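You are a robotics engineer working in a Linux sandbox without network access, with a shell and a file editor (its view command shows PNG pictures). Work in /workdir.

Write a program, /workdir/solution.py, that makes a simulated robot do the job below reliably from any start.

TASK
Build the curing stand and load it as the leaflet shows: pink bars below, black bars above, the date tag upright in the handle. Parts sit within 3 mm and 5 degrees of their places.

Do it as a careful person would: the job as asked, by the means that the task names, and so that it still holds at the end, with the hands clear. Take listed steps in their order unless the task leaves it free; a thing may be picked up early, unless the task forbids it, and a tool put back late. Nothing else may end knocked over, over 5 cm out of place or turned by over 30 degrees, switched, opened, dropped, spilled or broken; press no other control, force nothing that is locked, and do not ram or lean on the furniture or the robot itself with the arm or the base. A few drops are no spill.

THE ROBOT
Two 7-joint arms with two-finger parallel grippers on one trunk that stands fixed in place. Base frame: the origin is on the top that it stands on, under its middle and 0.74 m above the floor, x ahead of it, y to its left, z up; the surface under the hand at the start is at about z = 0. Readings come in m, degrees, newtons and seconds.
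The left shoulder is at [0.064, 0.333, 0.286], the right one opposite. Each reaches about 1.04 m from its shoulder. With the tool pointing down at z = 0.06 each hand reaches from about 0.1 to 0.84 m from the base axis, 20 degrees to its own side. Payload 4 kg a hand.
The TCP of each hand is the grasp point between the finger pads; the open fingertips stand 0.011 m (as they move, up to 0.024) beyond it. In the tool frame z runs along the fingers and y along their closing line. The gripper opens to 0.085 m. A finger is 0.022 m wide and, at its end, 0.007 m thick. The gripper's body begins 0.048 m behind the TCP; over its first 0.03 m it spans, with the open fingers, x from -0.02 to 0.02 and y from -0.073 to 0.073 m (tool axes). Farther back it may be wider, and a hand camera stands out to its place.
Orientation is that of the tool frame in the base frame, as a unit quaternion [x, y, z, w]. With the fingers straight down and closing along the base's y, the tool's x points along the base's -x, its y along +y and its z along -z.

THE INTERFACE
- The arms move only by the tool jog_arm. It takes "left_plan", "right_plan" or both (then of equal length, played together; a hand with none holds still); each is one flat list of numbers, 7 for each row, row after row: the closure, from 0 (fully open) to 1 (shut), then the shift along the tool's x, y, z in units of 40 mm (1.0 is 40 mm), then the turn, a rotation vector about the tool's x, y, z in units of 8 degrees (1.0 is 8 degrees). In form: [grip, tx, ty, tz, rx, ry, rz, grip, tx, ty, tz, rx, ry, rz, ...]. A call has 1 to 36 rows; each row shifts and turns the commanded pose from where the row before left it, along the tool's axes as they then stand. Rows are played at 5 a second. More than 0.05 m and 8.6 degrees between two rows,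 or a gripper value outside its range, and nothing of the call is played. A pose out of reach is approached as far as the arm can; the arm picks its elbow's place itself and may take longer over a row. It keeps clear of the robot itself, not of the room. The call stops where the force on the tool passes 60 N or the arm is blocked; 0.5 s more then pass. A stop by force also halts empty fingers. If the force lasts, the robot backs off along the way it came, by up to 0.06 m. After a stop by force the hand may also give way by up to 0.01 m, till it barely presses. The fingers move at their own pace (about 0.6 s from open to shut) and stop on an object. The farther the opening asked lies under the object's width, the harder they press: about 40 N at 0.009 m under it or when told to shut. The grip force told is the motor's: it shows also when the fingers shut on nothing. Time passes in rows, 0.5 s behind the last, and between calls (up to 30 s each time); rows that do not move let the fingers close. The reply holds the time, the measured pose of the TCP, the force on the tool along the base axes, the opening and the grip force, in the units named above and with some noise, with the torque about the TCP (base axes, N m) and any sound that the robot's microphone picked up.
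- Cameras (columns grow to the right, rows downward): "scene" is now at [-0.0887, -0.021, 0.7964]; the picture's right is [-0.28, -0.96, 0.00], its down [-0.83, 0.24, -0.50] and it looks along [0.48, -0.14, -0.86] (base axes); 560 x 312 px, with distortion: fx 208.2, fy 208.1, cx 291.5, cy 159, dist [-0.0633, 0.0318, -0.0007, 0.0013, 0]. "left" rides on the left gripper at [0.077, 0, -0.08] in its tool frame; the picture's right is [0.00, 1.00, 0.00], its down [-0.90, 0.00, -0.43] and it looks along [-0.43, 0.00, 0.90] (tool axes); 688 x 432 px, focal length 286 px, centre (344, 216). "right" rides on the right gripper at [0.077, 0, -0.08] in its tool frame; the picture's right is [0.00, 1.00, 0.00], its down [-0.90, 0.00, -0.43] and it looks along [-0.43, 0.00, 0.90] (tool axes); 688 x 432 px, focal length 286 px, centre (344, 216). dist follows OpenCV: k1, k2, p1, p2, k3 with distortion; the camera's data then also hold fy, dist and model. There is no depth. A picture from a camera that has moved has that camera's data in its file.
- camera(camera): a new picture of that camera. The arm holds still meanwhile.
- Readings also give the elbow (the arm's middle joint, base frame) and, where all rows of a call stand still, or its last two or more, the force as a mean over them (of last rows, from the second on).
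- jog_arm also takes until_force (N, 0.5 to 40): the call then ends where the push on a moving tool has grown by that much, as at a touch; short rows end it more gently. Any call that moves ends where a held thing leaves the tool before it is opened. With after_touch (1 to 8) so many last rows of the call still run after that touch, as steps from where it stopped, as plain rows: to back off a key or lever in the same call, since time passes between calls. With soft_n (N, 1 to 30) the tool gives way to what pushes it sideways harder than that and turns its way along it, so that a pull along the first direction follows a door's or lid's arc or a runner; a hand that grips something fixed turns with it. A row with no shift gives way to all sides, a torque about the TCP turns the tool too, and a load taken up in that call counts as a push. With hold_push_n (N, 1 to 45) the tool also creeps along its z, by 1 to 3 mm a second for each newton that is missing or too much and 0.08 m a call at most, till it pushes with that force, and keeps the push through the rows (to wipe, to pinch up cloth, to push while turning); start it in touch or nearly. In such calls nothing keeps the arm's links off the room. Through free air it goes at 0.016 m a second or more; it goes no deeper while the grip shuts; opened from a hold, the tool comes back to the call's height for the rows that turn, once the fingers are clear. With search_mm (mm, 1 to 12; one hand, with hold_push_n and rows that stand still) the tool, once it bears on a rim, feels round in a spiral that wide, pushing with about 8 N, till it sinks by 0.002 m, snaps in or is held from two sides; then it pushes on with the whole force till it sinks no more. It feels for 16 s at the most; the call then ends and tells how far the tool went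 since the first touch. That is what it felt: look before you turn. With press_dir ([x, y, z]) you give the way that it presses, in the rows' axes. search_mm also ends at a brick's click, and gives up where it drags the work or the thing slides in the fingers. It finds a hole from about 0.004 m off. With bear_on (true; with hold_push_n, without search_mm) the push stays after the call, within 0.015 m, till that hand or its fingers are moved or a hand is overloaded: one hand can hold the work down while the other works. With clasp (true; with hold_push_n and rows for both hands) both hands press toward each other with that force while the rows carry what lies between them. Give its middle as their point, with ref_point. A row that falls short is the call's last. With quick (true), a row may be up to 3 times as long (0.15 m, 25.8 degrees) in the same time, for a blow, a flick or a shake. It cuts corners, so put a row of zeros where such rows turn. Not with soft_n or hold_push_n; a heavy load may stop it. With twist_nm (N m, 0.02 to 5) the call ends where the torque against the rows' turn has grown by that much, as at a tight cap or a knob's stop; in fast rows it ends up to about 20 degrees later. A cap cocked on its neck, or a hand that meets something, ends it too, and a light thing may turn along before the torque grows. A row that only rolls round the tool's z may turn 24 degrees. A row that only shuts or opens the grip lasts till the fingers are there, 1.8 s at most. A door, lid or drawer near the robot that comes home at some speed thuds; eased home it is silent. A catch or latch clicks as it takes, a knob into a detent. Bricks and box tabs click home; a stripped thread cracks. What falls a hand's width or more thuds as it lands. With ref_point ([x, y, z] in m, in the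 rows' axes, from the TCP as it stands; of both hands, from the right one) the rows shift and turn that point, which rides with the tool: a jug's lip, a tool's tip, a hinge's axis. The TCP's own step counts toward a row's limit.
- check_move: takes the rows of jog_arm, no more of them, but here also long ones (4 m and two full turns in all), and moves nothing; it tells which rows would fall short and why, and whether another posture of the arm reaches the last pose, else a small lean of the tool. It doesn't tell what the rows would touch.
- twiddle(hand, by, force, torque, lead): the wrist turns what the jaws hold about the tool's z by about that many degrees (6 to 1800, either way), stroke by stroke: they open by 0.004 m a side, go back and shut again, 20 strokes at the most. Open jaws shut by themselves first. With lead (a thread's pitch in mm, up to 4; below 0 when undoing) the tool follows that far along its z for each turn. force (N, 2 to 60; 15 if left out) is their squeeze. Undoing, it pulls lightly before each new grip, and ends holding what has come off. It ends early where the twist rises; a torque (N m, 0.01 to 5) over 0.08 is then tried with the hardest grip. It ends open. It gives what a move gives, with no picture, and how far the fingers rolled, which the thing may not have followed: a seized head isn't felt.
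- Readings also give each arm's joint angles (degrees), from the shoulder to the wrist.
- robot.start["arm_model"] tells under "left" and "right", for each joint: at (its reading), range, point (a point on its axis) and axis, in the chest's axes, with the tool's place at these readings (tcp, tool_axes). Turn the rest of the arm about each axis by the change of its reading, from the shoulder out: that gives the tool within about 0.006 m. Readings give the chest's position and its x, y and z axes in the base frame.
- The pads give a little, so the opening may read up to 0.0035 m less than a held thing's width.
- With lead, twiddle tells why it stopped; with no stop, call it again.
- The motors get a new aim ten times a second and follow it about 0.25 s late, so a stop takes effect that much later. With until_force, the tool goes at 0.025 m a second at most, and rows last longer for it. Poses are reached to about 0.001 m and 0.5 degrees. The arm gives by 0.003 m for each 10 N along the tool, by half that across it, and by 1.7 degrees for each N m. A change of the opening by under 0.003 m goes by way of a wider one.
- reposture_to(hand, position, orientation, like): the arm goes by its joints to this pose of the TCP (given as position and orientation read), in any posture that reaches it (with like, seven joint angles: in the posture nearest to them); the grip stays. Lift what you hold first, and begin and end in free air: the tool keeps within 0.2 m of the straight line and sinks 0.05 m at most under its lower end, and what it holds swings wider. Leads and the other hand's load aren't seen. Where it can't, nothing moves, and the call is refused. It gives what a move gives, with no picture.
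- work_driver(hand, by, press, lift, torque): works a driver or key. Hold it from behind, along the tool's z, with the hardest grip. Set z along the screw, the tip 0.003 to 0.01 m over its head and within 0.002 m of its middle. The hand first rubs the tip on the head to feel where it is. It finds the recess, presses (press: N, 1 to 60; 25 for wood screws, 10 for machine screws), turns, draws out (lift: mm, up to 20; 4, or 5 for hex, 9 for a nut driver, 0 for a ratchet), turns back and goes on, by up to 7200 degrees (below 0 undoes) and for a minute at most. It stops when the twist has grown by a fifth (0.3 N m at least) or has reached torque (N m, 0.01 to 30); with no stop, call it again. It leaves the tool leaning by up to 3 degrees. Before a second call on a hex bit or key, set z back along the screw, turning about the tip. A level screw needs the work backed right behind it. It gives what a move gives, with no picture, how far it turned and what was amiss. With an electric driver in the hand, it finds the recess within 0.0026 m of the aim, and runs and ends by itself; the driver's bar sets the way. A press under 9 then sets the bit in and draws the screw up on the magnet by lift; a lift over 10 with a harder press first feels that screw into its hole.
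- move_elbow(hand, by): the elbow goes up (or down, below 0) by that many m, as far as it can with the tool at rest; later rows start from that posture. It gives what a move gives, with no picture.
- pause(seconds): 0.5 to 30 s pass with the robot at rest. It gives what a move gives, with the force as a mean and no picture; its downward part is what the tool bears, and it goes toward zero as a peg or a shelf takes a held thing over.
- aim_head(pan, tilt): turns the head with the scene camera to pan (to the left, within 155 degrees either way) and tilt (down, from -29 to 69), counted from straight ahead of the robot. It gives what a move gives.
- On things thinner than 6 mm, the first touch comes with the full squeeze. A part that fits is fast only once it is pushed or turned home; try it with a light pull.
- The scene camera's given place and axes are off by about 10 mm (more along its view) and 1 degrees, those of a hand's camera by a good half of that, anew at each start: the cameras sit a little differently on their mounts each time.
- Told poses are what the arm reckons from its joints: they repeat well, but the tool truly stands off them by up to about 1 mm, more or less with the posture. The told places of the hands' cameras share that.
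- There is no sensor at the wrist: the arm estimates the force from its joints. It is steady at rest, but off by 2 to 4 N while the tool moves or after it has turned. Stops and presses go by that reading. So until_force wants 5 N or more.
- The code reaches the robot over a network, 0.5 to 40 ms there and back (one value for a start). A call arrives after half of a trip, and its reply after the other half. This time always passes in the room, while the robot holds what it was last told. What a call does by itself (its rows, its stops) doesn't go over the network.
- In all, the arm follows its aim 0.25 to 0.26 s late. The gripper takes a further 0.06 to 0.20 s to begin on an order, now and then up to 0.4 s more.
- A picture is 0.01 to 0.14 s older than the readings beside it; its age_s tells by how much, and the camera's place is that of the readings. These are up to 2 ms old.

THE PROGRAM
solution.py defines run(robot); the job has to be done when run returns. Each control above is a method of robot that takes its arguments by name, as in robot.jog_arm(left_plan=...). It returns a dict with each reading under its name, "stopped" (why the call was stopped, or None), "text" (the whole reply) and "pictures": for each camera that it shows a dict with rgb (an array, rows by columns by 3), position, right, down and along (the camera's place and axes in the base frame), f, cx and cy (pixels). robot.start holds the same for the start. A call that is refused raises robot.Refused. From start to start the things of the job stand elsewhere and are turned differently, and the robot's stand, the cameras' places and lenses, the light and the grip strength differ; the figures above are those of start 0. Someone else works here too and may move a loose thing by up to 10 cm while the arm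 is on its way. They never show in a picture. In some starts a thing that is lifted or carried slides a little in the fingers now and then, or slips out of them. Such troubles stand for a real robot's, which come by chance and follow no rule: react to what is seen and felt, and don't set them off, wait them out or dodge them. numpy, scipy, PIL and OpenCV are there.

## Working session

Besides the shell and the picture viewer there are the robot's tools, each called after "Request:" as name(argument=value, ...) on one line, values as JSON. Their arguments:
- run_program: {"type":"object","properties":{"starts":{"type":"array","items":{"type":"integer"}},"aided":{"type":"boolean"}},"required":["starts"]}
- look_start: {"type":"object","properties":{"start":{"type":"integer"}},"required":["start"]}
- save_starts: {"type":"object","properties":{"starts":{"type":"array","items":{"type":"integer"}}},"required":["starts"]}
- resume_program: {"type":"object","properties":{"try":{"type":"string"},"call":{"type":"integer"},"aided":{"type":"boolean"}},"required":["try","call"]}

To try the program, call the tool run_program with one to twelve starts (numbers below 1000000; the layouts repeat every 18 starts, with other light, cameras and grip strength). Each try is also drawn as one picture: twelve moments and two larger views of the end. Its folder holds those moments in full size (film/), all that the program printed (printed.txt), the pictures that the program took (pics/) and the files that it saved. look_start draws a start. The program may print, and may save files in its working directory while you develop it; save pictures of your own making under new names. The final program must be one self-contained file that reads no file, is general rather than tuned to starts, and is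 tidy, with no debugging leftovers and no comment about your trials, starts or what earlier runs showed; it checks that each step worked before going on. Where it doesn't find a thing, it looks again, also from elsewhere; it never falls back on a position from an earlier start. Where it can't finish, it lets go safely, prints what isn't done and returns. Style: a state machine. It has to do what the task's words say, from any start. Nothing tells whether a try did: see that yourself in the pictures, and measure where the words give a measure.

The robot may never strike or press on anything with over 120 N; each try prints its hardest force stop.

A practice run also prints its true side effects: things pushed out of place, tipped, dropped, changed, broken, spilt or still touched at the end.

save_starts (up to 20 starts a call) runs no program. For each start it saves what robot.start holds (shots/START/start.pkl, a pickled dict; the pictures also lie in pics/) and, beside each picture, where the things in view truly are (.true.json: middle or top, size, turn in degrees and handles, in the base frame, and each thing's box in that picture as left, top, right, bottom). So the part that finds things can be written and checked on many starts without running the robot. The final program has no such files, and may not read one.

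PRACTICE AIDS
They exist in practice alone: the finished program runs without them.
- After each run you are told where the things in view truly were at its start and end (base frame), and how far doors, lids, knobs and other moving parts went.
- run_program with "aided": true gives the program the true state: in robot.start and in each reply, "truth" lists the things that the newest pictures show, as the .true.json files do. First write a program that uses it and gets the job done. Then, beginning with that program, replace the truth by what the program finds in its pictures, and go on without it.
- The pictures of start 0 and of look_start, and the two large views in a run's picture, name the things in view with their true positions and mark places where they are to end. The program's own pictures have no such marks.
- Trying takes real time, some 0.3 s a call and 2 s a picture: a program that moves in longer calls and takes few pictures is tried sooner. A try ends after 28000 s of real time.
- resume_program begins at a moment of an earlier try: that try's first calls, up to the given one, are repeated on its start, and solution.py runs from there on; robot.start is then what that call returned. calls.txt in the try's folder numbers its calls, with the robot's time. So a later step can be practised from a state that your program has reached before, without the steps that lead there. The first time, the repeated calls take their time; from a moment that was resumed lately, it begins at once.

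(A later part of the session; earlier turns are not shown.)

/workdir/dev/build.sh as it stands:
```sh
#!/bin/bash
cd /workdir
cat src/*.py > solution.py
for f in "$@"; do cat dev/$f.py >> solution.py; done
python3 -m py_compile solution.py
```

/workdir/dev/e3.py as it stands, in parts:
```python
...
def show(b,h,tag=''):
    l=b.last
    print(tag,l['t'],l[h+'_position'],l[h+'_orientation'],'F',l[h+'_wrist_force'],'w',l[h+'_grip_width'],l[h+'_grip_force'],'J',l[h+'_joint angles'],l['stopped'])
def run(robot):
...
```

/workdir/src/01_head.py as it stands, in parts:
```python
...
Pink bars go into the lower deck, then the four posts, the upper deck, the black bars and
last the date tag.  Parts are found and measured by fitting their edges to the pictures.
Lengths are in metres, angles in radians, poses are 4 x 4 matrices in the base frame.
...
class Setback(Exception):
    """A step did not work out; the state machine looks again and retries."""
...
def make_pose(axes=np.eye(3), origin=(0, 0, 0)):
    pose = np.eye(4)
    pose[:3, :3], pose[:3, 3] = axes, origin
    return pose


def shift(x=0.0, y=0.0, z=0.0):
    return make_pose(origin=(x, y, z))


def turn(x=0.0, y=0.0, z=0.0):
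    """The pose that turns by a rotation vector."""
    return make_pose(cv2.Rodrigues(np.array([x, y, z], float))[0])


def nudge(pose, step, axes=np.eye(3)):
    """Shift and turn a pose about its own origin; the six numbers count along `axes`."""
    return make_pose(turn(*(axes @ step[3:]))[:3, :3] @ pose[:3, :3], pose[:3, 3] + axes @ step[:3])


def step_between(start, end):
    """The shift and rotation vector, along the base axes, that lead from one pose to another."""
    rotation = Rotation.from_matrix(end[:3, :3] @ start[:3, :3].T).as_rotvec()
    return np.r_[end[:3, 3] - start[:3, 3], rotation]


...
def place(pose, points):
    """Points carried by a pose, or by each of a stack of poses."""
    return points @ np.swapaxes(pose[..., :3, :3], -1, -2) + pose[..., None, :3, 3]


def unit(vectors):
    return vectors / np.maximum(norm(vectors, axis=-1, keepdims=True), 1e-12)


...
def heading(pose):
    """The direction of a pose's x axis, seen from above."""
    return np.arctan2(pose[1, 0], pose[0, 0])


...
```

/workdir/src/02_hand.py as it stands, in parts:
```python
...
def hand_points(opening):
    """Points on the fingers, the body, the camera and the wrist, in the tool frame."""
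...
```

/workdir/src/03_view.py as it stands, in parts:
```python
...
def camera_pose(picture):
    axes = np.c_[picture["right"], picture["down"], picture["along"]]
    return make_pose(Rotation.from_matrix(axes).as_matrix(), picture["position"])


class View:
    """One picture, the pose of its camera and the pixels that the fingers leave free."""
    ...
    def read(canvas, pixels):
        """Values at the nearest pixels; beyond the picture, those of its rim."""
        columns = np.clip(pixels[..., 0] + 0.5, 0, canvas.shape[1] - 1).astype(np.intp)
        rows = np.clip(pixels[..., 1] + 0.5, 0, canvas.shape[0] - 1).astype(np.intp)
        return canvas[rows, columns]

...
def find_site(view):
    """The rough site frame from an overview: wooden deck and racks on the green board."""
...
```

View /workdir/pics/m.png

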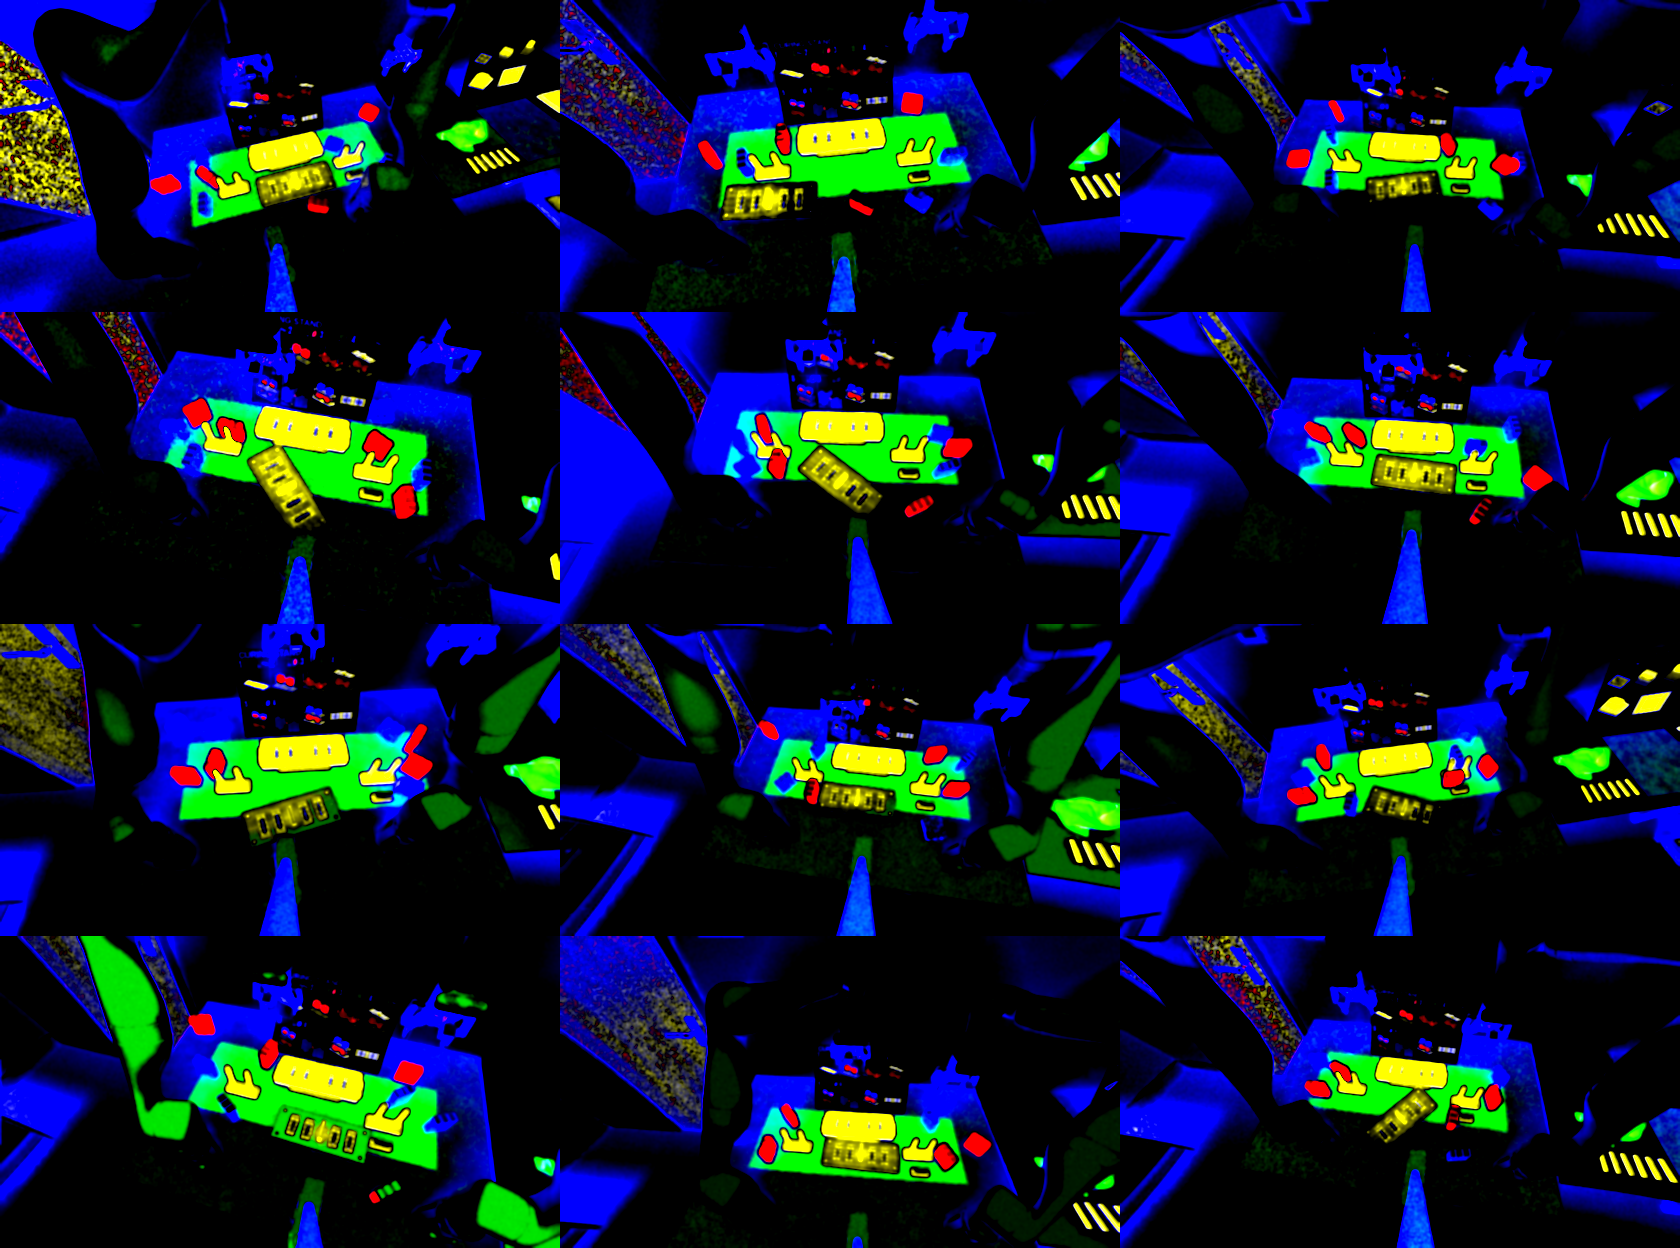

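```bash
cd /workdir; cat > src/06_arm.py <<'EOF'
# ------------------------------------------------------------------------------- the arms

class Relief:
    """A height map of everything that a hand has to stay out of."""

    CELL, LOW, SHAPE = 0.002, np.array([-0.3, -1.0]), (650, 1000)
    MARGINS = (0.002, 0.004, 0.006, 0.010, 0.016)

    def __init__(self, solids):
        self.grown = {0: np.zeros(self.SHAPE, np.float32)}
        for corners in sorted(solids, key=lambda corners: corners[:, 2].max()):
            cells = np.round((corners[:, :2] - self.LOW) / self.CELL)[:, ::-1].astype(np.int32)
            cv2.fillConvexPoly(self.grown[0], cv2.convexHull(cells), float(corners[:, 2].max()))

    def height(self, points, margin=0.0):
        """The greatest height within `margin` of each point."""
        cells = round(margin / self.CELL)
        if cells not in self.grown:
            disc = cv2.getStructuringElement(cv2.MORPH_ELLIPSE, (2 * cells + 1,) * 2)
            self.grown[cells] = cv2.dilate(self.grown[0], disc)
        return View.read(self.grown[cells], ((points[..., :2] - self.LOW) / self.CELL)[..., ::-1])

    def clear(self, points, margin, above=0.001):
        return (points[..., 2] - self.height(points, margin)).min(-1) >= above

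    def room(self, points):
        """The widest of the margins that each set of points keeps."""
        return np.max([margin * self.clear(points, margin) for margin in self.MARGINS], 0)


class Arm:
    """One arm with its gripper and camera."""

    def __init__(self, robot, side, readings):
        self.robot, self.side, self.readings = robot, side, readings
        self.outward = 1 if side == "left" else -1
        model = robot.start["arm_model"][side]
        base, shoulder, _, elbow, _, wrist, _ = np.array(model["point"]) + readings["chest position"]
        self.shoulder = np.r_[base[:2], shoulder[2]]
        tcp = np.add(model["tcp"], readings["chest position"])
        self.links = norm(elbow - shoulder), norm(wrist - elbow), norm(tcp - wrist)
        self.aim = self.tool()
        self.closure = 0.0
        self.mount = CAMERA_MOUNT

    def sense(self, name):
        return np.array(self.readings[f"{self.side}_{name}"], float)

    def tool(self):
        return make_pose(Rotation.from_quat(self.sense("orientation")).as_matrix(), self.sense("position"))

    def width(self):
        return float(self.sense("grip_width"))

    def look(self):
        picture = self.robot.camera(camera=self.side)["pictures"][self.side]
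        tool = make_pose((camera_pose(picture) @ inv(CAMERA_MOUNT))[:3, :3], self.sense("position"))
        return View(picture, tool @ self.mount, tool, self.width())

    # kinematics, with the elbow up

    def posture(self, tools):
        """Joint angles for tool poses, each counted about its link's forward axis."""
        upper, fore, hand = self.links
        wrist = tools[..., :3, 3] - hand * tools[..., :3, 2] - self.shoulder
        azimuth = np.arctan2(wrist[..., 1], wrist[..., 0])
        bend = np.arccos(np.clip(((wrist ** 2).sum(-1) - upper ** 2 - fore ** 2) / (2 * upper * fore), -1, 1))
        lean = (np.arctan2(norm(wrist[..., :2], axis=-1), wrist[..., 2])
                - np.arctan2(fore * np.sin(bend), upper + fore * np.cos(bend)))
        forearm = Rotation.from_euler("ZY", np.stack([azimuth, lean + bend], -1)).as_matrix()
        rest = np.swapaxes(forearm, -1, -2) @ tools[..., :3, :3] @ np.diag([-1.0, -1.0, 1.0])
        return np.stack([azimuth, lean, 0 * lean, bend, np.arctan2(rest[..., 1, 2], rest[..., 0, 2]),
                         np.arccos(np.clip(rest[..., 2, 2], -1, 1)),
                         np.arctan2(rest[..., 2, 1], -rest[..., 2, 0])], -1)

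    def slack(self, tools):
        """How far the joints stay from where they get into trouble; below 0 is out of reach."""
        azimuth, lean, _, bend, swing, pitch, roll = np.moveaxis(self.posture(tools), -1, 0) / DEG
        return DEG * np.min([125 - np.abs(azimuth), 95 - lean, bend - 18, 141 - bend, 125 - np.abs(swing),
                             pitch - 14, 112 - pitch, 160 - np.abs(roll)], 0)

    def forearm_points(self, tools):
        """Points along the underside of the forearm."""
        azimuth, lean = np.moveaxis(self.posture(tools)[..., :2], -1, 0)
        elbow = self.shoulder + self.links[0] * np.stack(
            [np.sin(lean) * np.cos(azimuth), np.sin(lean) * np.sin(azimuth), np.cos(lean)], -1)
        wrist = tools[..., :3, 3] - self.links[2] * tools[..., :3, 2]
        return wrist[..., None, :] + np.linspace(0, 1, 12)[:, None] * (elbow - wrist)[..., None, :] - 0.06 * UP

    def polar(self, tool):
        """A tool pose as azimuth, radius and height about the shoulder, tilt and roll."""
        x, y = tool[:2, 3] - self.shoulder[:2]
        azimuth = np.arctan2(y, x)
        local = turn(z=-azimuth) @ tool
        axis = np.cross(-UP, local[:3, 2])
        tilt = unit(axis) * np.arctan2(norm(axis), -local[2, 2])
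        return np.array([azimuth, np.hypot(x, y), tool[2, 3], *tilt[:2], heading(turn(*-tilt) @ local)])

    def from_polar(self, azimuth, radius, height, tilt_x, tilt_y, roll):
        return (shift(*self.shoulder[:2]) @ turn(z=azimuth) @ shift(radius, 0, height)
                @ turn(tilt_x, tilt_y) @ turn(z=roll) @ TOOL_DOWN)

    def route(self, start, goal, relief, points):
        """Tool poses that go up, across above the relief and down; None if there is no way."""
        first, last = self.polar(start), self.polar(goal)
        change = np.abs(last - first)
        count = int(max(change[0] * max(first[1], last[1]) / 0.02, change[1] / 0.02,
                        (change[0] + norm(change[3:])) / (5 * DEG))) + 2
        shares = np.linspace(0, 1, count)
        for height in (None, *np.arange(min(first[2], last[2]) + 0.01, 0.47, 0.02)):
            for pull in (0.0, 0.08, -0.08, 0.16):
                knots = first + shares[:, None] * (last - first)
                knots[:, 1] -= pull * np.sin(np.pi * shares) * min(1.0, 2 * change[0])
                knots[:, 2] = np.maximum(knots[:, 2], height or 0.0)
                across = np.array([self.from_polar(*knot) for knot in knots])
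                if (self.slack(across).min() > -2 * DEG
                        and relief.clear(place(across, points), 0.016, 0.015).all()
                        and relief.clear(self.forearm_points(across), 0.05).all()):
                    return [start, *across, goal]
        return None

    # motion

    def rows(self, path, stride, swivel):
        """Rows of jog_arm along a path, none longer than `stride` or turning more than `swivel`."""
        knots = [self.aim, *path]
        costs = [max(np.divide(gap(a, b), (stride, swivel))) for a, b in zip(knots, knots[1:])]
        marks = np.r_[0, np.cumsum(costs)]
        rows, previous = [], self.aim
        for mark in np.linspace(0, marks[-1], max(1, int(np.ceil(marks[-1]))) + 1)[1:]:
            k = min(np.searchsorted(marks, mark), len(costs)) - 1 if mark > 0 else 0
            share = (mark - marks[k]) / max(costs[k], 1e-9)
            pose = nudge(knots[k], min(share, 1.0) * step_between(knots[k], knots[k + 1]))
            step = step_between(np.eye(4), inv(previous) @ pose)
            rows.append([self.closure, *step[:3] / 0.04, *step[3:] / (8 * DEG)])
            previous = pose
        return rows

    def jog(self, rows, **options):
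        """Play rows; returns why they were stopped, or None."""
        for first in range(0, len(rows), 36):
            batch = rows[first:first + 36]
            reply = self.robot.jog_arm(**{f"{self.side}_plan": [float(v) for v in np.ravel(batch)]}, **options)
            self.readings.update(reply)
            if reply["stopped"]:
                self.aim = self.tool()
                return reply["stopped"]
            for row in np.array(batch):
                self.aim = self.aim @ shift(*0.04 * row[1:4]) @ turn(*8 * DEG * row[4:])
        return None

    def still(self, count=2):
        return [[self.closure, 0, 0, 0, 0, 0, 0]] * count

    def follow(self, path, stride=0.04):
        """Move along a path through free air and make sure of having arrived."""
        for _ in range(3):
            stopped = self.jog(self.rows(path, stride, 8 * DEG) + self.still())
            if stopped:
                raise Setback(f"the {self.side} arm was stopped: {stopped}")
            distance, angle = gap(self.tool(), path[-1])
            if distance < 0.003 and angle < 1.2 * DEG:
                return
            self.aim, path = self.tool(), path[-1:]
        raise Setback(f"the {self.side} arm fell short by {1000 * distance:.0f} mm, {angle / DEG:.0f} degrees")

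    def set_opening(self, opening):
        self.closure = float(np.clip(1 - opening / FULL_OPENING, 0, 1))
        self.jog(self.still(3))

    def reposture(self, tool):
        """Go to a tool pose by the joints, and end with the elbow up."""
        like = self.posture(tool) / DEG * np.array([-1, 1, 1, 1, 1, 1, 1])
        like[::2] *= self.outward
        self.readings.update(self.robot.reposture_to(
            hand=self.side, position=tool[:3, 3].tolist(),
            orientation=Rotation.from_matrix(tool[:3, :3]).as_quat().tolist(), like=like.tolist()))
        self.aim = self.tool()

    def home(self):
        return self.from_polar(20 * DEG * self.outward, 0.33, 0.36, 0, 0, 0)


EOF
cat > dev/e4.py <<'EOF'

import pickle,time
def run(robot):
    rd=dict(robot.start); LOG=[]
    arms=[Arm(robot,s,rd) for s in ('left','right')]
    def snap(a,tag):
        pic=robot.camera(camera=a.side)['pictures'][a.side]
        LOG.append((a.side,tag,{k:v for k,v in rd.items() if k!='pictures'},pic))
        print(tag,rd['t'],np.round(step_between(a.aim,a.tool())*1000,1),a.sense('joint angles'),np.round(a.posture(a.aim)/DEG))
    for a in arms:
        t=a.tool(); up=t.copy(); up[2,3]=max(t[2,3],0.33); up[0,3]=min(t[0,3],0.42)
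        g=up.copy(); g[:3,3]=(0.38,a.outward*0.36,0.38)
        a.follow([up,g])
    for a in arms:
        a.reposture(a.home()); print(rd['t'],a.sense('joint angles'),np.round(a.posture(a.home())/DEG))
    rd.update(robot.aim_head(pan=0,tilt=62))
    p=robot.camera(camera='scene')['pictures']['scene']
    LOG.append(('scene','scene',None,p))
    sc,site=find_site(View(p,camera_pose(p))); print(sc,site[:3,3],heading(site)/DEG)
    rel=Relief([place(site,box((0.09,-0.22,0),(0.3,0.22,0.265))),place(site,box((0.29,-1,0),(0.6,1,1))),place(site,box((-0.4,-0.6,0),(0.1,0.6,0.15)))])
    for a in arms:
        s=a.outward
        def go(x,y,z,yaw,tag):
            g=site@shift(x,y,z)@turn(z=yaw*DEG)@TOOL_DOWN
            r=a.route(a.aim,g,rel,hand_points(FULL_OPENING))
            if r is None: print('no route',tag,a.slack(g)/DEG); return
            a.follow(r); snap(a,tag)
        go(-0.06,s*0.52,0.36,s*45,'sC')
        go(0.07,s*0.38,0.36,0,'sA')
        go(-0.02,s*0.30,0.36,-s*90,'sD')
        go(-0.12,s*0.20,0.36,0,'sB')
        go(-0.01,s*0.0,0.20,0,'c0')
        go(-0.03,s*0.01,0.20,-s*90,'c1')
        go(-0.03,s*0.04,0.20,s*70,'c2')
        go(0.0,s*0.06,0.30,-s*20,'c3')
        a.follow(a.route(a.aim,a.home(),rel,hand_points(FULL_OPENING)))
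    pickle.dump((site,LOG),open('log.pkl','wb'))
EOF
dev/build.sh e4
```

```text
(no output)
```

Request:
run_program(starts=[0,12])

```text
start 0: the program ran to its end; ended at 88 s after 41 calls; force stops 0; side effects: none; picture: runs/006_start0/film.png
truly, at the start (base frame, m): upper deck middle [0.232, -0.13, 0.035], turned -90.0 degrees; post middle [0.272, 0.085, 0.077], turned -90.0 degrees; post middle [0.272, 0.15, 0.077], turned -90.0 degrees; post middle [0.272, -0.345, 0.077], turned -90.0 degrees; post middle [0.272, -0.41, 0.077], turned -90.0 degrees; rose soap middle [0.356, 0.377, 0.042], turned -85.0 degrees; rose soap middle [0.111, -0.183, 0.042], turned 64.0 degrees; rose soap middle [0.334, 0.206, 0.051], turned 42.0 degrees; rose soap middle [0.505, -0.6, 0.014], turned 40.0 degrees; charcoal soap middle [0.193, -0.504, 0.051], turned -36.0 degrees; charcoal soap middle [0.424, 0.219, 0.051], turned 164.0 degrees; charcoal soap middle [0.348, -0.338, 0.051], turned -130.0 degrees; charcoal soap middle [0.226, 0.227, 0.051], turned -5.0 degrees; date tag middle [0.199, -0.377, 0.036], turned -90.0 degrees; leaflet middle [0.582, -0.13, 0.133], turned -90.0 degrees; lower deck middle [0.392, -0.13, 0.021], turned -90.0 degrees
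truly, at the end (base frame, m): upper deck middle [0.232, -0.13, 0.035], turned -90.0 degrees; post middle [0.272, 0.085, 0.077], turned -90.0 degrees; post middle [0.272, 0.15, 0.077], turned -90.0 degrees; post middle [0.272, -0.345, 0.077], turned -90.0 degrees; post middle [0.272, -0.41, 0.077], turned -90.0 degrees; rose soap middle [0.356, 0.377, 0.042], turned -85.0 degrees; rose soap middle [0.111, -0.183, 0.042], turned 64.0 degrees; rose soap middle [0.334, 0.206, 0.051], turned 42.0 degrees; rose soap middle [0.505, -0.6, 0.014], turned 40.0 degrees; charcoal soap middle [0.193, -0.504, 0.051], turned -36.0 degrees; charcoal soap middle [0.424, 0.219, 0.051], turned 164.0 degrees; charcoal soap middle [0.348, -0.338, 0.051], turned -130.0 degrees; charcoal soap middle [0.226, 0.227, 0.051], turned -5.0 degrees; date tag middle [0.199, -0.377, 0.036], turned -90.0 degrees
truly, parts that move: door lever turns from 0 (shut) to 40 (open) degrees: -0 at the start, -0 to -0 on the way, -0 at the end
17.3 [-22.1   2.6  -2.   94.1   0.1  83.5   0.4] [20.  2.  0. 94. -0. 83.  0.]
26.8 [-17.4   2.4   2.8  94.4   0.   83.4   0.2] [-20.   2.   0.  94.  -0.  83.   0.]
1.1049354 [ 0.39 -0.13  0.  ] 0.0
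sC 31.2 [ 0.4 -0.1 -0.1  1.8  0.8  3.1] [-18.9  -4.7  -5.7 101.2  -0.3  83.5 -31.9] [ 12.  -5.  -0. 101.  -0.  84. -33.]
sA 33.4 [ 1.  -0.1  0.5  0.  -4.   6. ] [ -2.8  14.  -18.5  81.2   4.5  85.3 -15.9] [-11.  13.   0.  82.  -0.  85. -11.]
sD 36.8 [ 0.7 -0.3 -0.2  0.  -5.7  2.8] [ -2.8   6.7 -34.1  90.9   4.   83.2  58.3] [-27.   5.   0.  92.  -0.  84.  63.]
sB 40.1 [ 2.2 -0.2 -0.7  4.  -4.   8. ] [ 19.1   5.  -34.8  92.6   3.2  83.3 -54.6] [-51.   3.   0.  94.  -0.  83. -51.]
c0 43.9 [ 0.  -0.4  0.4 -4.  -4.  -2. ] [ 40.5  41.9 -28.8  70.1  19.8  72.4 -68.7] [-55.  39.   0.  71.  -0.  71. -55.]
c1 47.5 [-0.3 -0.4  0.2 -5.7 -2.8 -2.8] [ 31.1  45.3 -50.3  74.6  34.6  75.1   8.9] [-56.  36.   0.  75.  -0.  68.  34.]
c2 52.6 [-0.   0.2  0.6 -2.1 -3.9 -6.3] [  47.6   33.6  -11.2   81.1    6.9   65.8 -129.4] [ -54.   33.    0.   81.    0.   66. -124.]
c3 56.0 [ 0.   0.4 -0.5 -4.3 -1.3 -2.9] [ 31.5  33.4 -35.4  67.9  18.7  83.8 -43.9] [-50.  29.   0.  68.  -0.  82. -30.]
sC 61.9 [-0.2 -0.2 -0.7  3.7 -1.5  4. ] [-36.9  14.6  18.   80.4  -4.7  85.8   9.9] [-50.  14.   0.  80.  -0.  86.  -5.]
sA 64.1 [-0.1 -0.1  0.3  0.  -6.   4. ] [-23.5  17.    1.4  76.3  -0.5  86.5  25.1] [-24.  17.   0.  76.  -0.  87. -24.]
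sD 67.5 [ 0.2  0.3  0.2  4.2 -4.2  2.8] [-2.770e+01  2.100e+00 -9.800e+00  9.470e+01  1.000e-01  8.320e+01
  1.081e+02] [ -18.    2.    0.   95.    0.   83. -108.]
sB 70.8 [-0.  -0.5 -0.1  0.  -6.   2. ] [-31.6 -15.5 -21.2 108.2  -5.7  85.9  11.6] [ -0. -14.  -0. 109.  -0.  86.  -0.]
c0 73.4 [-0.3  0.2  0.4  2.  -2.   2. ] [  0.9  21.5 -40.8 107.4  16.5  57.1 -48.8] [ 32.  16.   0. 108.  -0.  55.  32.]
c1 77.0 [ 0.2 -0.9  0.7  1.4 -1.4 -0. ] [-15.2  27.2 -65.3 110.8  28.6  60.3  27.4] [ 32.  14.   0. 112.  -0.  54. -58.]
c2 82.2 [ 0.1 -0.   0.3  5.4 -6.2  1.9] [   5.2   13.8  -27.1  114.2    7.7   53.3 -106.1] [ 28.  12.   0. 115.   0.  53.  98.]
c3 85.5 [-0.2 -0.5 -0.1  2.3 -1.6  0.6] [-12.8  11.6 -42.7  98.3   8.1  73.2 -11.6] [23.  8.  0. 99. -0. 73.  3.]

start 12: the program ran to its end; ended at 82 s after 40 calls; force stops 0; side effects: none; picture: runs/006_start12/film.png
truly, at the start (base frame, m): upper deck middle [0.254, -0.003, 0.035], turned 87.0 degrees; post middle [0.322, 0.185, 0.077], turned -90.0 degrees; post middle [0.322, 0.25, 0.077], turned -90.0 degrees; post middle [0.322, -0.245, 0.077], turned -90.0 degrees; post middle [0.322, -0.31, 0.077], turned -90.0 degrees; rose soap middle [0.234, 0.239, 0.051], turned -37.0 degrees; rose soap middle [0.437, -0.235, 0.051], turned 0.0 degrees; rose soap middle [0.419, 0.204, 0.051], turned 169.0 degrees; rose soap middle [0.307, -0.392, 0.051], turned -151.0 degrees; charcoal soap middle [0.395, -0.404, 0.051], turned -94.0 degrees; charcoal soap middle [0.361, 0.29, 0.051], turned 178.0 degrees; charcoal soap middle [0.61, -0.393, 0.042], turned -91.0 degrees; charcoal soap middle [0.401, 0.364, 0.051], turned 79.0 degrees; date tag middle [0.25, -0.277, 0.036], turned -90.0 degrees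; leaflet middle [0.632, -0.03, 0.133], turned -90.0 degrees; lower deck middle [0.442, -0.03, 0.021], turned -90.0 degrees
truly, at the end (base frame, m): upper deck middle [0.254, -0.003, 0.035], turned 87.0 degrees; post middle [0.322, 0.185, 0.077], turned -90.0 degrees; post middle [0.322, 0.25, 0.077], turned -90.0 degrees; post middle [0.322, -0.245, 0.077], turned -90.0 degrees; post middle [0.322, -0.31, 0.077], turned -90.0 degrees; rose soap middle [0.234, 0.239, 0.051], turned -37.0 degrees; rose soap middle [0.437, -0.235, 0.051], turned 0.0 degrees; rose soap middle [0.419, 0.204, 0.051], turned 169.0 degrees; rose soap middle [0.307, -0.392, 0.051], turned -151.0 degrees; charcoal soap middle [0.395, -0.404, 0.051], turned -94.0 degrees; charcoal soap middle [0.361, 0.29, 0.051], turned 178.0 degrees; charcoal soap middle [0.61, -0.393, 0.042], turned -91.0 degrees; charcoal soap middle [0.401, 0.364, 0.051], turned 79.0 degrees; date tag middle [0.25, -0.277, 0.036], turned -90.0 degrees
14.6 [-23.2   2.5  -3.1  94.3   0.2  83.2   0.2] [20.  2.  0. 94. -0. 83.  0.]
22.5 [-19.3   2.4   1.1  94.4  -0.2  83.2   0.3] [-20.   2.   0.  94.  -0.  83.   0.]
1.0986319 [ 0.445 -0.025  0.   ] 0.0
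sC 26.6 [ 0.1  0.   0.  -0.8  1.8  3.1] [-25.7   7.2   1.7  89.   -0.2  84.  -17.7] [ 27.   7.   0.  89.  -0.  84. -18.]
sA 28.8 [ 0.  -0.4  0.1  2.  -4.   4. ] [-8.3 19.8 -7.8 72.6  2.7 87.6  0.7] [ 3. 20.  0. 73. -0. 88.  3.]
sD 32.3 [ 0.1 -0.3  0.4  1.4 -4.2 -2.8] [-12.1   9.  -24.5  87.7   3.9  83.9  77.5] [-9.  8.  0. 88. -0. 84. 81.]
sB 35.7 [-0.2 -0.5  0.3  0.   0.   2. ] [  3.6   0.  -26.4  96.7   0.   83.3 -30.1] [-30.  -1.  -0.  97.  -0.  83. -30.]
c0 38.2 [ 0.3 -0.6  0.6  0.   0.  -0. ] [ 27.6  36.1 -27.2  80.2  16.9  67.7 -56.7] [-43.  33.   0.  81.  -0.  66. -43.]
c1 41.8 [ 0.1  0.1  0.2 -2.8 -0.  -2.8] [ 15.4  39.8 -50.2  84.7  31.4  70.2  20.4] [-44.  30.   0.  86.  -0.  64.  46.]
c2 46.9 [ 0.8 -0.5  0.5  0.5  2.8  0.9] [  34.6   28.7  -10.3   89.5    5.5   62.3 -116.2] [ -42.   28.    0.   90.    0.   62. -112.]
c3 50.2 [ 0.3  0.6  0.5 -2.3 -1.6  1.3] [ 17.9  28.  -32.1  75.3  14.6  80.6 -29.4] [-37.  25.   0.  76.  -0.  79. -17.]
sC 55.3 [ 0.2 -0.6  0.6 -1.8  0.8 -0.5] [-26.2  10.4   9.3  85.   -1.6  84.7  -9.5] [-33.  10.   0.  85.  -0.  85.  12.]
sA 57.4 [-0.2  0.8  0.3 -2.  -2.   2. ] [-11.8  20.5  -3.7  71.4   1.4  88.    8.4] [-9. 20.  0. 72. -0. 88. -9.]
sD 60.8 [-0.7  0.1 -0.3 -4.2  1.4  2.8] [-16.1   8.1 -19.8  88.6   2.9  83.9  86.3] [  1.   7.   0.  89.  -0.  84. -89.]
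sB 64.1 [-0.9 -0.5  0.  -6.  -4.   2. ] [ -4.3  -3.6 -23.9  99.8  -1.1  83.4 -19.3] [ 22.  -4.  -0. 100.  -0.  83.  22.]
c0 66.6 [-1.5 -0.3 -0.5  0.   4.   2. ] [ 20.7  32.3 -29.1  87.7  16.5  64.5 -53.1] [39. 29.  0. 88. -0. 63. 39.]
c1 70.2 [-1.4 -0.8 -0.5 -0.   2.8  2.8] [  8.   36.  -51.4  91.8  29.9  67.   24. ] [ 40.  26.   0.  93.  -0.  61. -50.]
c2 75.3 [-0.9 -0.5 -0.8  1.1  1.6  6.3] [  28.6   24.8  -11.2   96.3    5.3   59.4 -111.3] [ 37.  24.   0.  96.  -0.  59. 107.]
c3 78.7 [-0.4 -0.3 -0.8 -0.3  2.   2.9] [ 11.3  24.1 -32.1  81.2  12.8  78.3 -23.5] [32. 21.  0. 82. -0. 77. 12.]
```

```bash
cd /workdir; for d in $(ls -d runs/*|tail -2); do cut -c1-200 $d/printed.txt; done
```

```text
17.3 [-22.1   2.6  -2.   94.1   0.1  83.5   0.4] [20.  2.  0. 94. -0. 83.  0.]
26.8 [-17.4   2.4   2.8  94.4   0.   83.4   0.2] [-20.   2.   0.  94.  -0.  83.   0.]
1.1049354 [ 0.39 -0.13  0.  ] 0.0
sC 31.2 [ 0.4 -0.1 -0.1  1.8  0.8  3.1] [-18.9  -4.7  -5.7 101.2  -0.3  83.5 -31.9] [ 12.  -5.  -0. 101.  -0.  84. -33.]
sA 33.4 [ 1.  -0.1  0.5  0.  -4.   6. ] [ -2.8  14.  -18.5  81.2   4.5  85.3 -15.9] [-11.  13.   0.  82.  -0.  85. -11.]
sD 36.8 [ 0.7 -0.3 -0.2  0.  -5.7  2.8] [ -2.8   6.7 -34.1  90.9   4.   83.2  58.3] [-27.   5.   0.  92.  -0.  84.  63.]
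sB 40.1 [ 2.2 -0.2 -0.7  4.  -4.   8. ] [ 19.1   5.  -34.8  92.6   3.2  83.3 -54.6] [-51.   3.   0.  94.  -0.  83. -51.]
c0 43.9 [ 0.  -0.4  0.4 -4.  -4.  -2. ] [ 40.5  41.9 -28.8  70.1  19.8  72.4 -68.7] [-55.  39.   0.  71.  -0.  71. -55.]
c1 47.5 [-0.3 -0.4  0.2 -5.7 -2.8 -2.8] [ 31.1  45.3 -50.3  74.6  34.6  75.1   8.9] [-56.  36.   0.  75.  -0.  68.  34.]
c2 52.6 [-0.   0.2  0.6 -2.1 -3.9 -6.3] [  47.6   33.6  -11.2   81.1    6.9   65.8 -129.4] [ -54.   33.    0.   81.    0.   66. -124.]
c3 56.0 [ 0.   0.4 -0.5 -4.3 -1.3 -2.9] [ 31.5  33.4 -35.4  67.9  18.7  83.8 -43.9] [-50.  29.   0.  68.  -0.  82. -30.]
sC 61.9 [-0.2 -0.2 -0.7  3.7 -1.5  4. ] [-36.9  14.6  18.   80.4  -4.7  85.8   9.9] [-50.  14.   0.  80.  -0.  86.  -5.]
sA 64.1 [-0.1 -0.1  0.3  0.  -6.   4. ] [-23.5  17.    1.4  76.3  -0.5  86.5  25.1] [-24.  17.   0.  76.  -0.  87. -24.]
sD 67.5 [ 0.2  0.3  0.2  4.2 -4.2  2.8] [-2.770e+01  2.100e+00 -9.800e+00  9.470e+01  1.000e-01  8.320e+01
  1.081e+02] [ -18.    2.    0.   95.    0.   83. -108.]
sB 70.8 [-0.  -0.5 -0.1  0.  -6.   2. ] [-31.6 -15.5 -21.2 108.2  -5.7  85.9  11.6] [ -0. -14.  -0. 109.  -0.  86.  -0.]
c0 73.4 [-0.3  0.2  0.4  2.  -2.   2. ] [  0.9  21.5 -40.8 107.4  16.5  57.1 -48.8] [ 32.  16.   0. 108.  -0.  55.  32.]
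c1 77.0 [ 0.2 -0.9  0.7  1.4 -1.4 -0. ] [-15.2  27.2 -65.3 110.8  28.6  60.3  27.4] [ 32.  14.   0. 112.  -0.  54. -58.]
c2 82.2 [ 0.1 -0.   0.3  5.4 -6.2  1.9] [   5.2   13.8  -27.1  114.2    7.7   53.3 -106.1] [ 28.  12.   0. 115.   0.  53.  98.]
c3 85.5 [-0.2 -0.5 -0.1  2.3 -1.6  0.6] [-12.8  11.6 -42.7  98.3   8.1  73.2 -11.6] [23.  8.  0. 99. -0. 73.  3.]
14.6 [-23.2   2.5  -3.1  94.3   0.2  83.2   0.2] [20.  2.  0. 94. -0. 83.  0.]
22.5 [-19.3   2.4   1.1  94.4  -0.2  83.2   0.3] [-20.   2.   0.  94.  -0.  83.   0.]
1.0986319 [ 0.445 -0.025  0.   ] 0.0
sC 26.6 [ 0.1  0.   0.  -0.8  1.8  3.1] [-25.7   7.2   1.7  89.   -0.2  84.  -17.7] [ 27.   7.   0.  89.  -0.  84. -18.]
sA 28.8 [ 0.  -0.4  0.1  2.  -4.   4. ] [-8.3 19.8 -7.8 72.6  2.7 87.6  0.7] [ 3. 20.  0. 73. -0. 88.  3.]
sD 32.3 [ 0.1 -0.3  0.4  1.4 -4.2 -2.8] [-12.1   9.  -24.5  87.7   3.9  83.9  77.5] [-9.  8.  0. 88. -0. 84. 81.]
sB 35.7 [-0.2 -0.5  0.3  0.   0.   2. ] [  3.6   0.  -26.4  96.7   0.   83.3 -30.1] [-30.  -1.  -0.  97.  -0.  83. -30.]
c0 38.2 [ 0.3 -0.6  0.6  0.   0.  -0. ] [ 27.6  36.1 -27.2  80.2  16.9  67.7 -56.7] [-43.  33.   0.  81.  -0.  66. -43.]
c1 41.8 [ 0.1  0.1  0.2 -2.8 -0.  -2.8] [ 15.4  39.8 -50.2  84.7  31.4  70.2  20.4] [-44.  30.   0.  86.  -0.  64.  46.]
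c2 46.9 [ 0.8 -0.5  0.5  0.5  2.8  0.9] [  34.6   28.7  -10.3   89.5    5.5   62.3 -116.2] [ -42.   28.    0.   90.    0.   62. -112.]
c3 50.2 [ 0.3  0.6  0.5 -2.3 -1.6  1.3] [ 17.9  28.  -32.1  75.3  14.6  80.6 -29.4] [-37.  25.   0.  76.  -0.  79. -17.]
sC 55.3 [ 0.2 -0.6  0.6 -1.8  0.8 -0.5] [-26.2  10.4   9.3  85.   -1.6  84.7  -9.5] [-33.  10.   0.  85.  -0.  85.  12.]
sA 57.4 [-0.2  0.8  0.3 -2.  -2.   2. ] [-11.8  20.5  -3.7  71.4   1.4  88.    8.4] [-9. 20.  0. 72. -0. 88. -9.]
sD 60.8 [-0.7  0.1 -0.3 -4.2  1.4  2.8] [-16.1   8.1 -19.8  88.6   2.9  83.9  86.3] [  1.   7.   0.  89.  -0.  84. -89.]
sB 64.1 [-0.9 -0.5  0.  -6.  -4.   2. ] [ -4.3  -3.6 -23.9  99.8  -1.1  83.4 -19.3] [ 22.  -4.  -0. 100.  -0.  83.  22.]
c0 66.6 [-1.5 -0.3 -0.5  0.   4.   2. ] [ 20.7  32.3 -29.1  87.7  16.5  64.5 -53.1] [39. 29.  0. 88. -0. 63. 39.]
c1 70.2 [-1.4 -0.8 -0.5 -0.   2.8  2.8] [  8.   36.  -51.4  91.8  29.9  67.   24. ] [ 40.  26.   0.  93.  -0.  61. -50.]
c2 75.3 [-0.9 -0.5 -0.8  1.1  1.6  6.3] [  28.6   24.8  -11.2   96.3    5.3   59.4 -111.3] [ 37.  24.   0.  96.  -0.  59. 107.]
c3 78.7 [-0.4 -0.3 -0.8 -0.3  2.   2.9] [ 11.3  24.1 -32.1  81.2  12.8  78.3 -23.5] [32. 21.  0. 82. -0. 77. 12.]
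```

```bash
cd /workdir; sed -i '/print(tag,rd/d; s/; print(rd\[.t.\],a.sense.*$//' dev/e4.py; dev/build.sh e4; grep -n print dev/e4.py
```

```text
18:    sc,site=find_site(View(p,camera_pose(p))); print(sc,site[:3,3],heading(site)/DEG)
25:            if r is None: print('no route',tag,a.slack(g)/DEG); return
```

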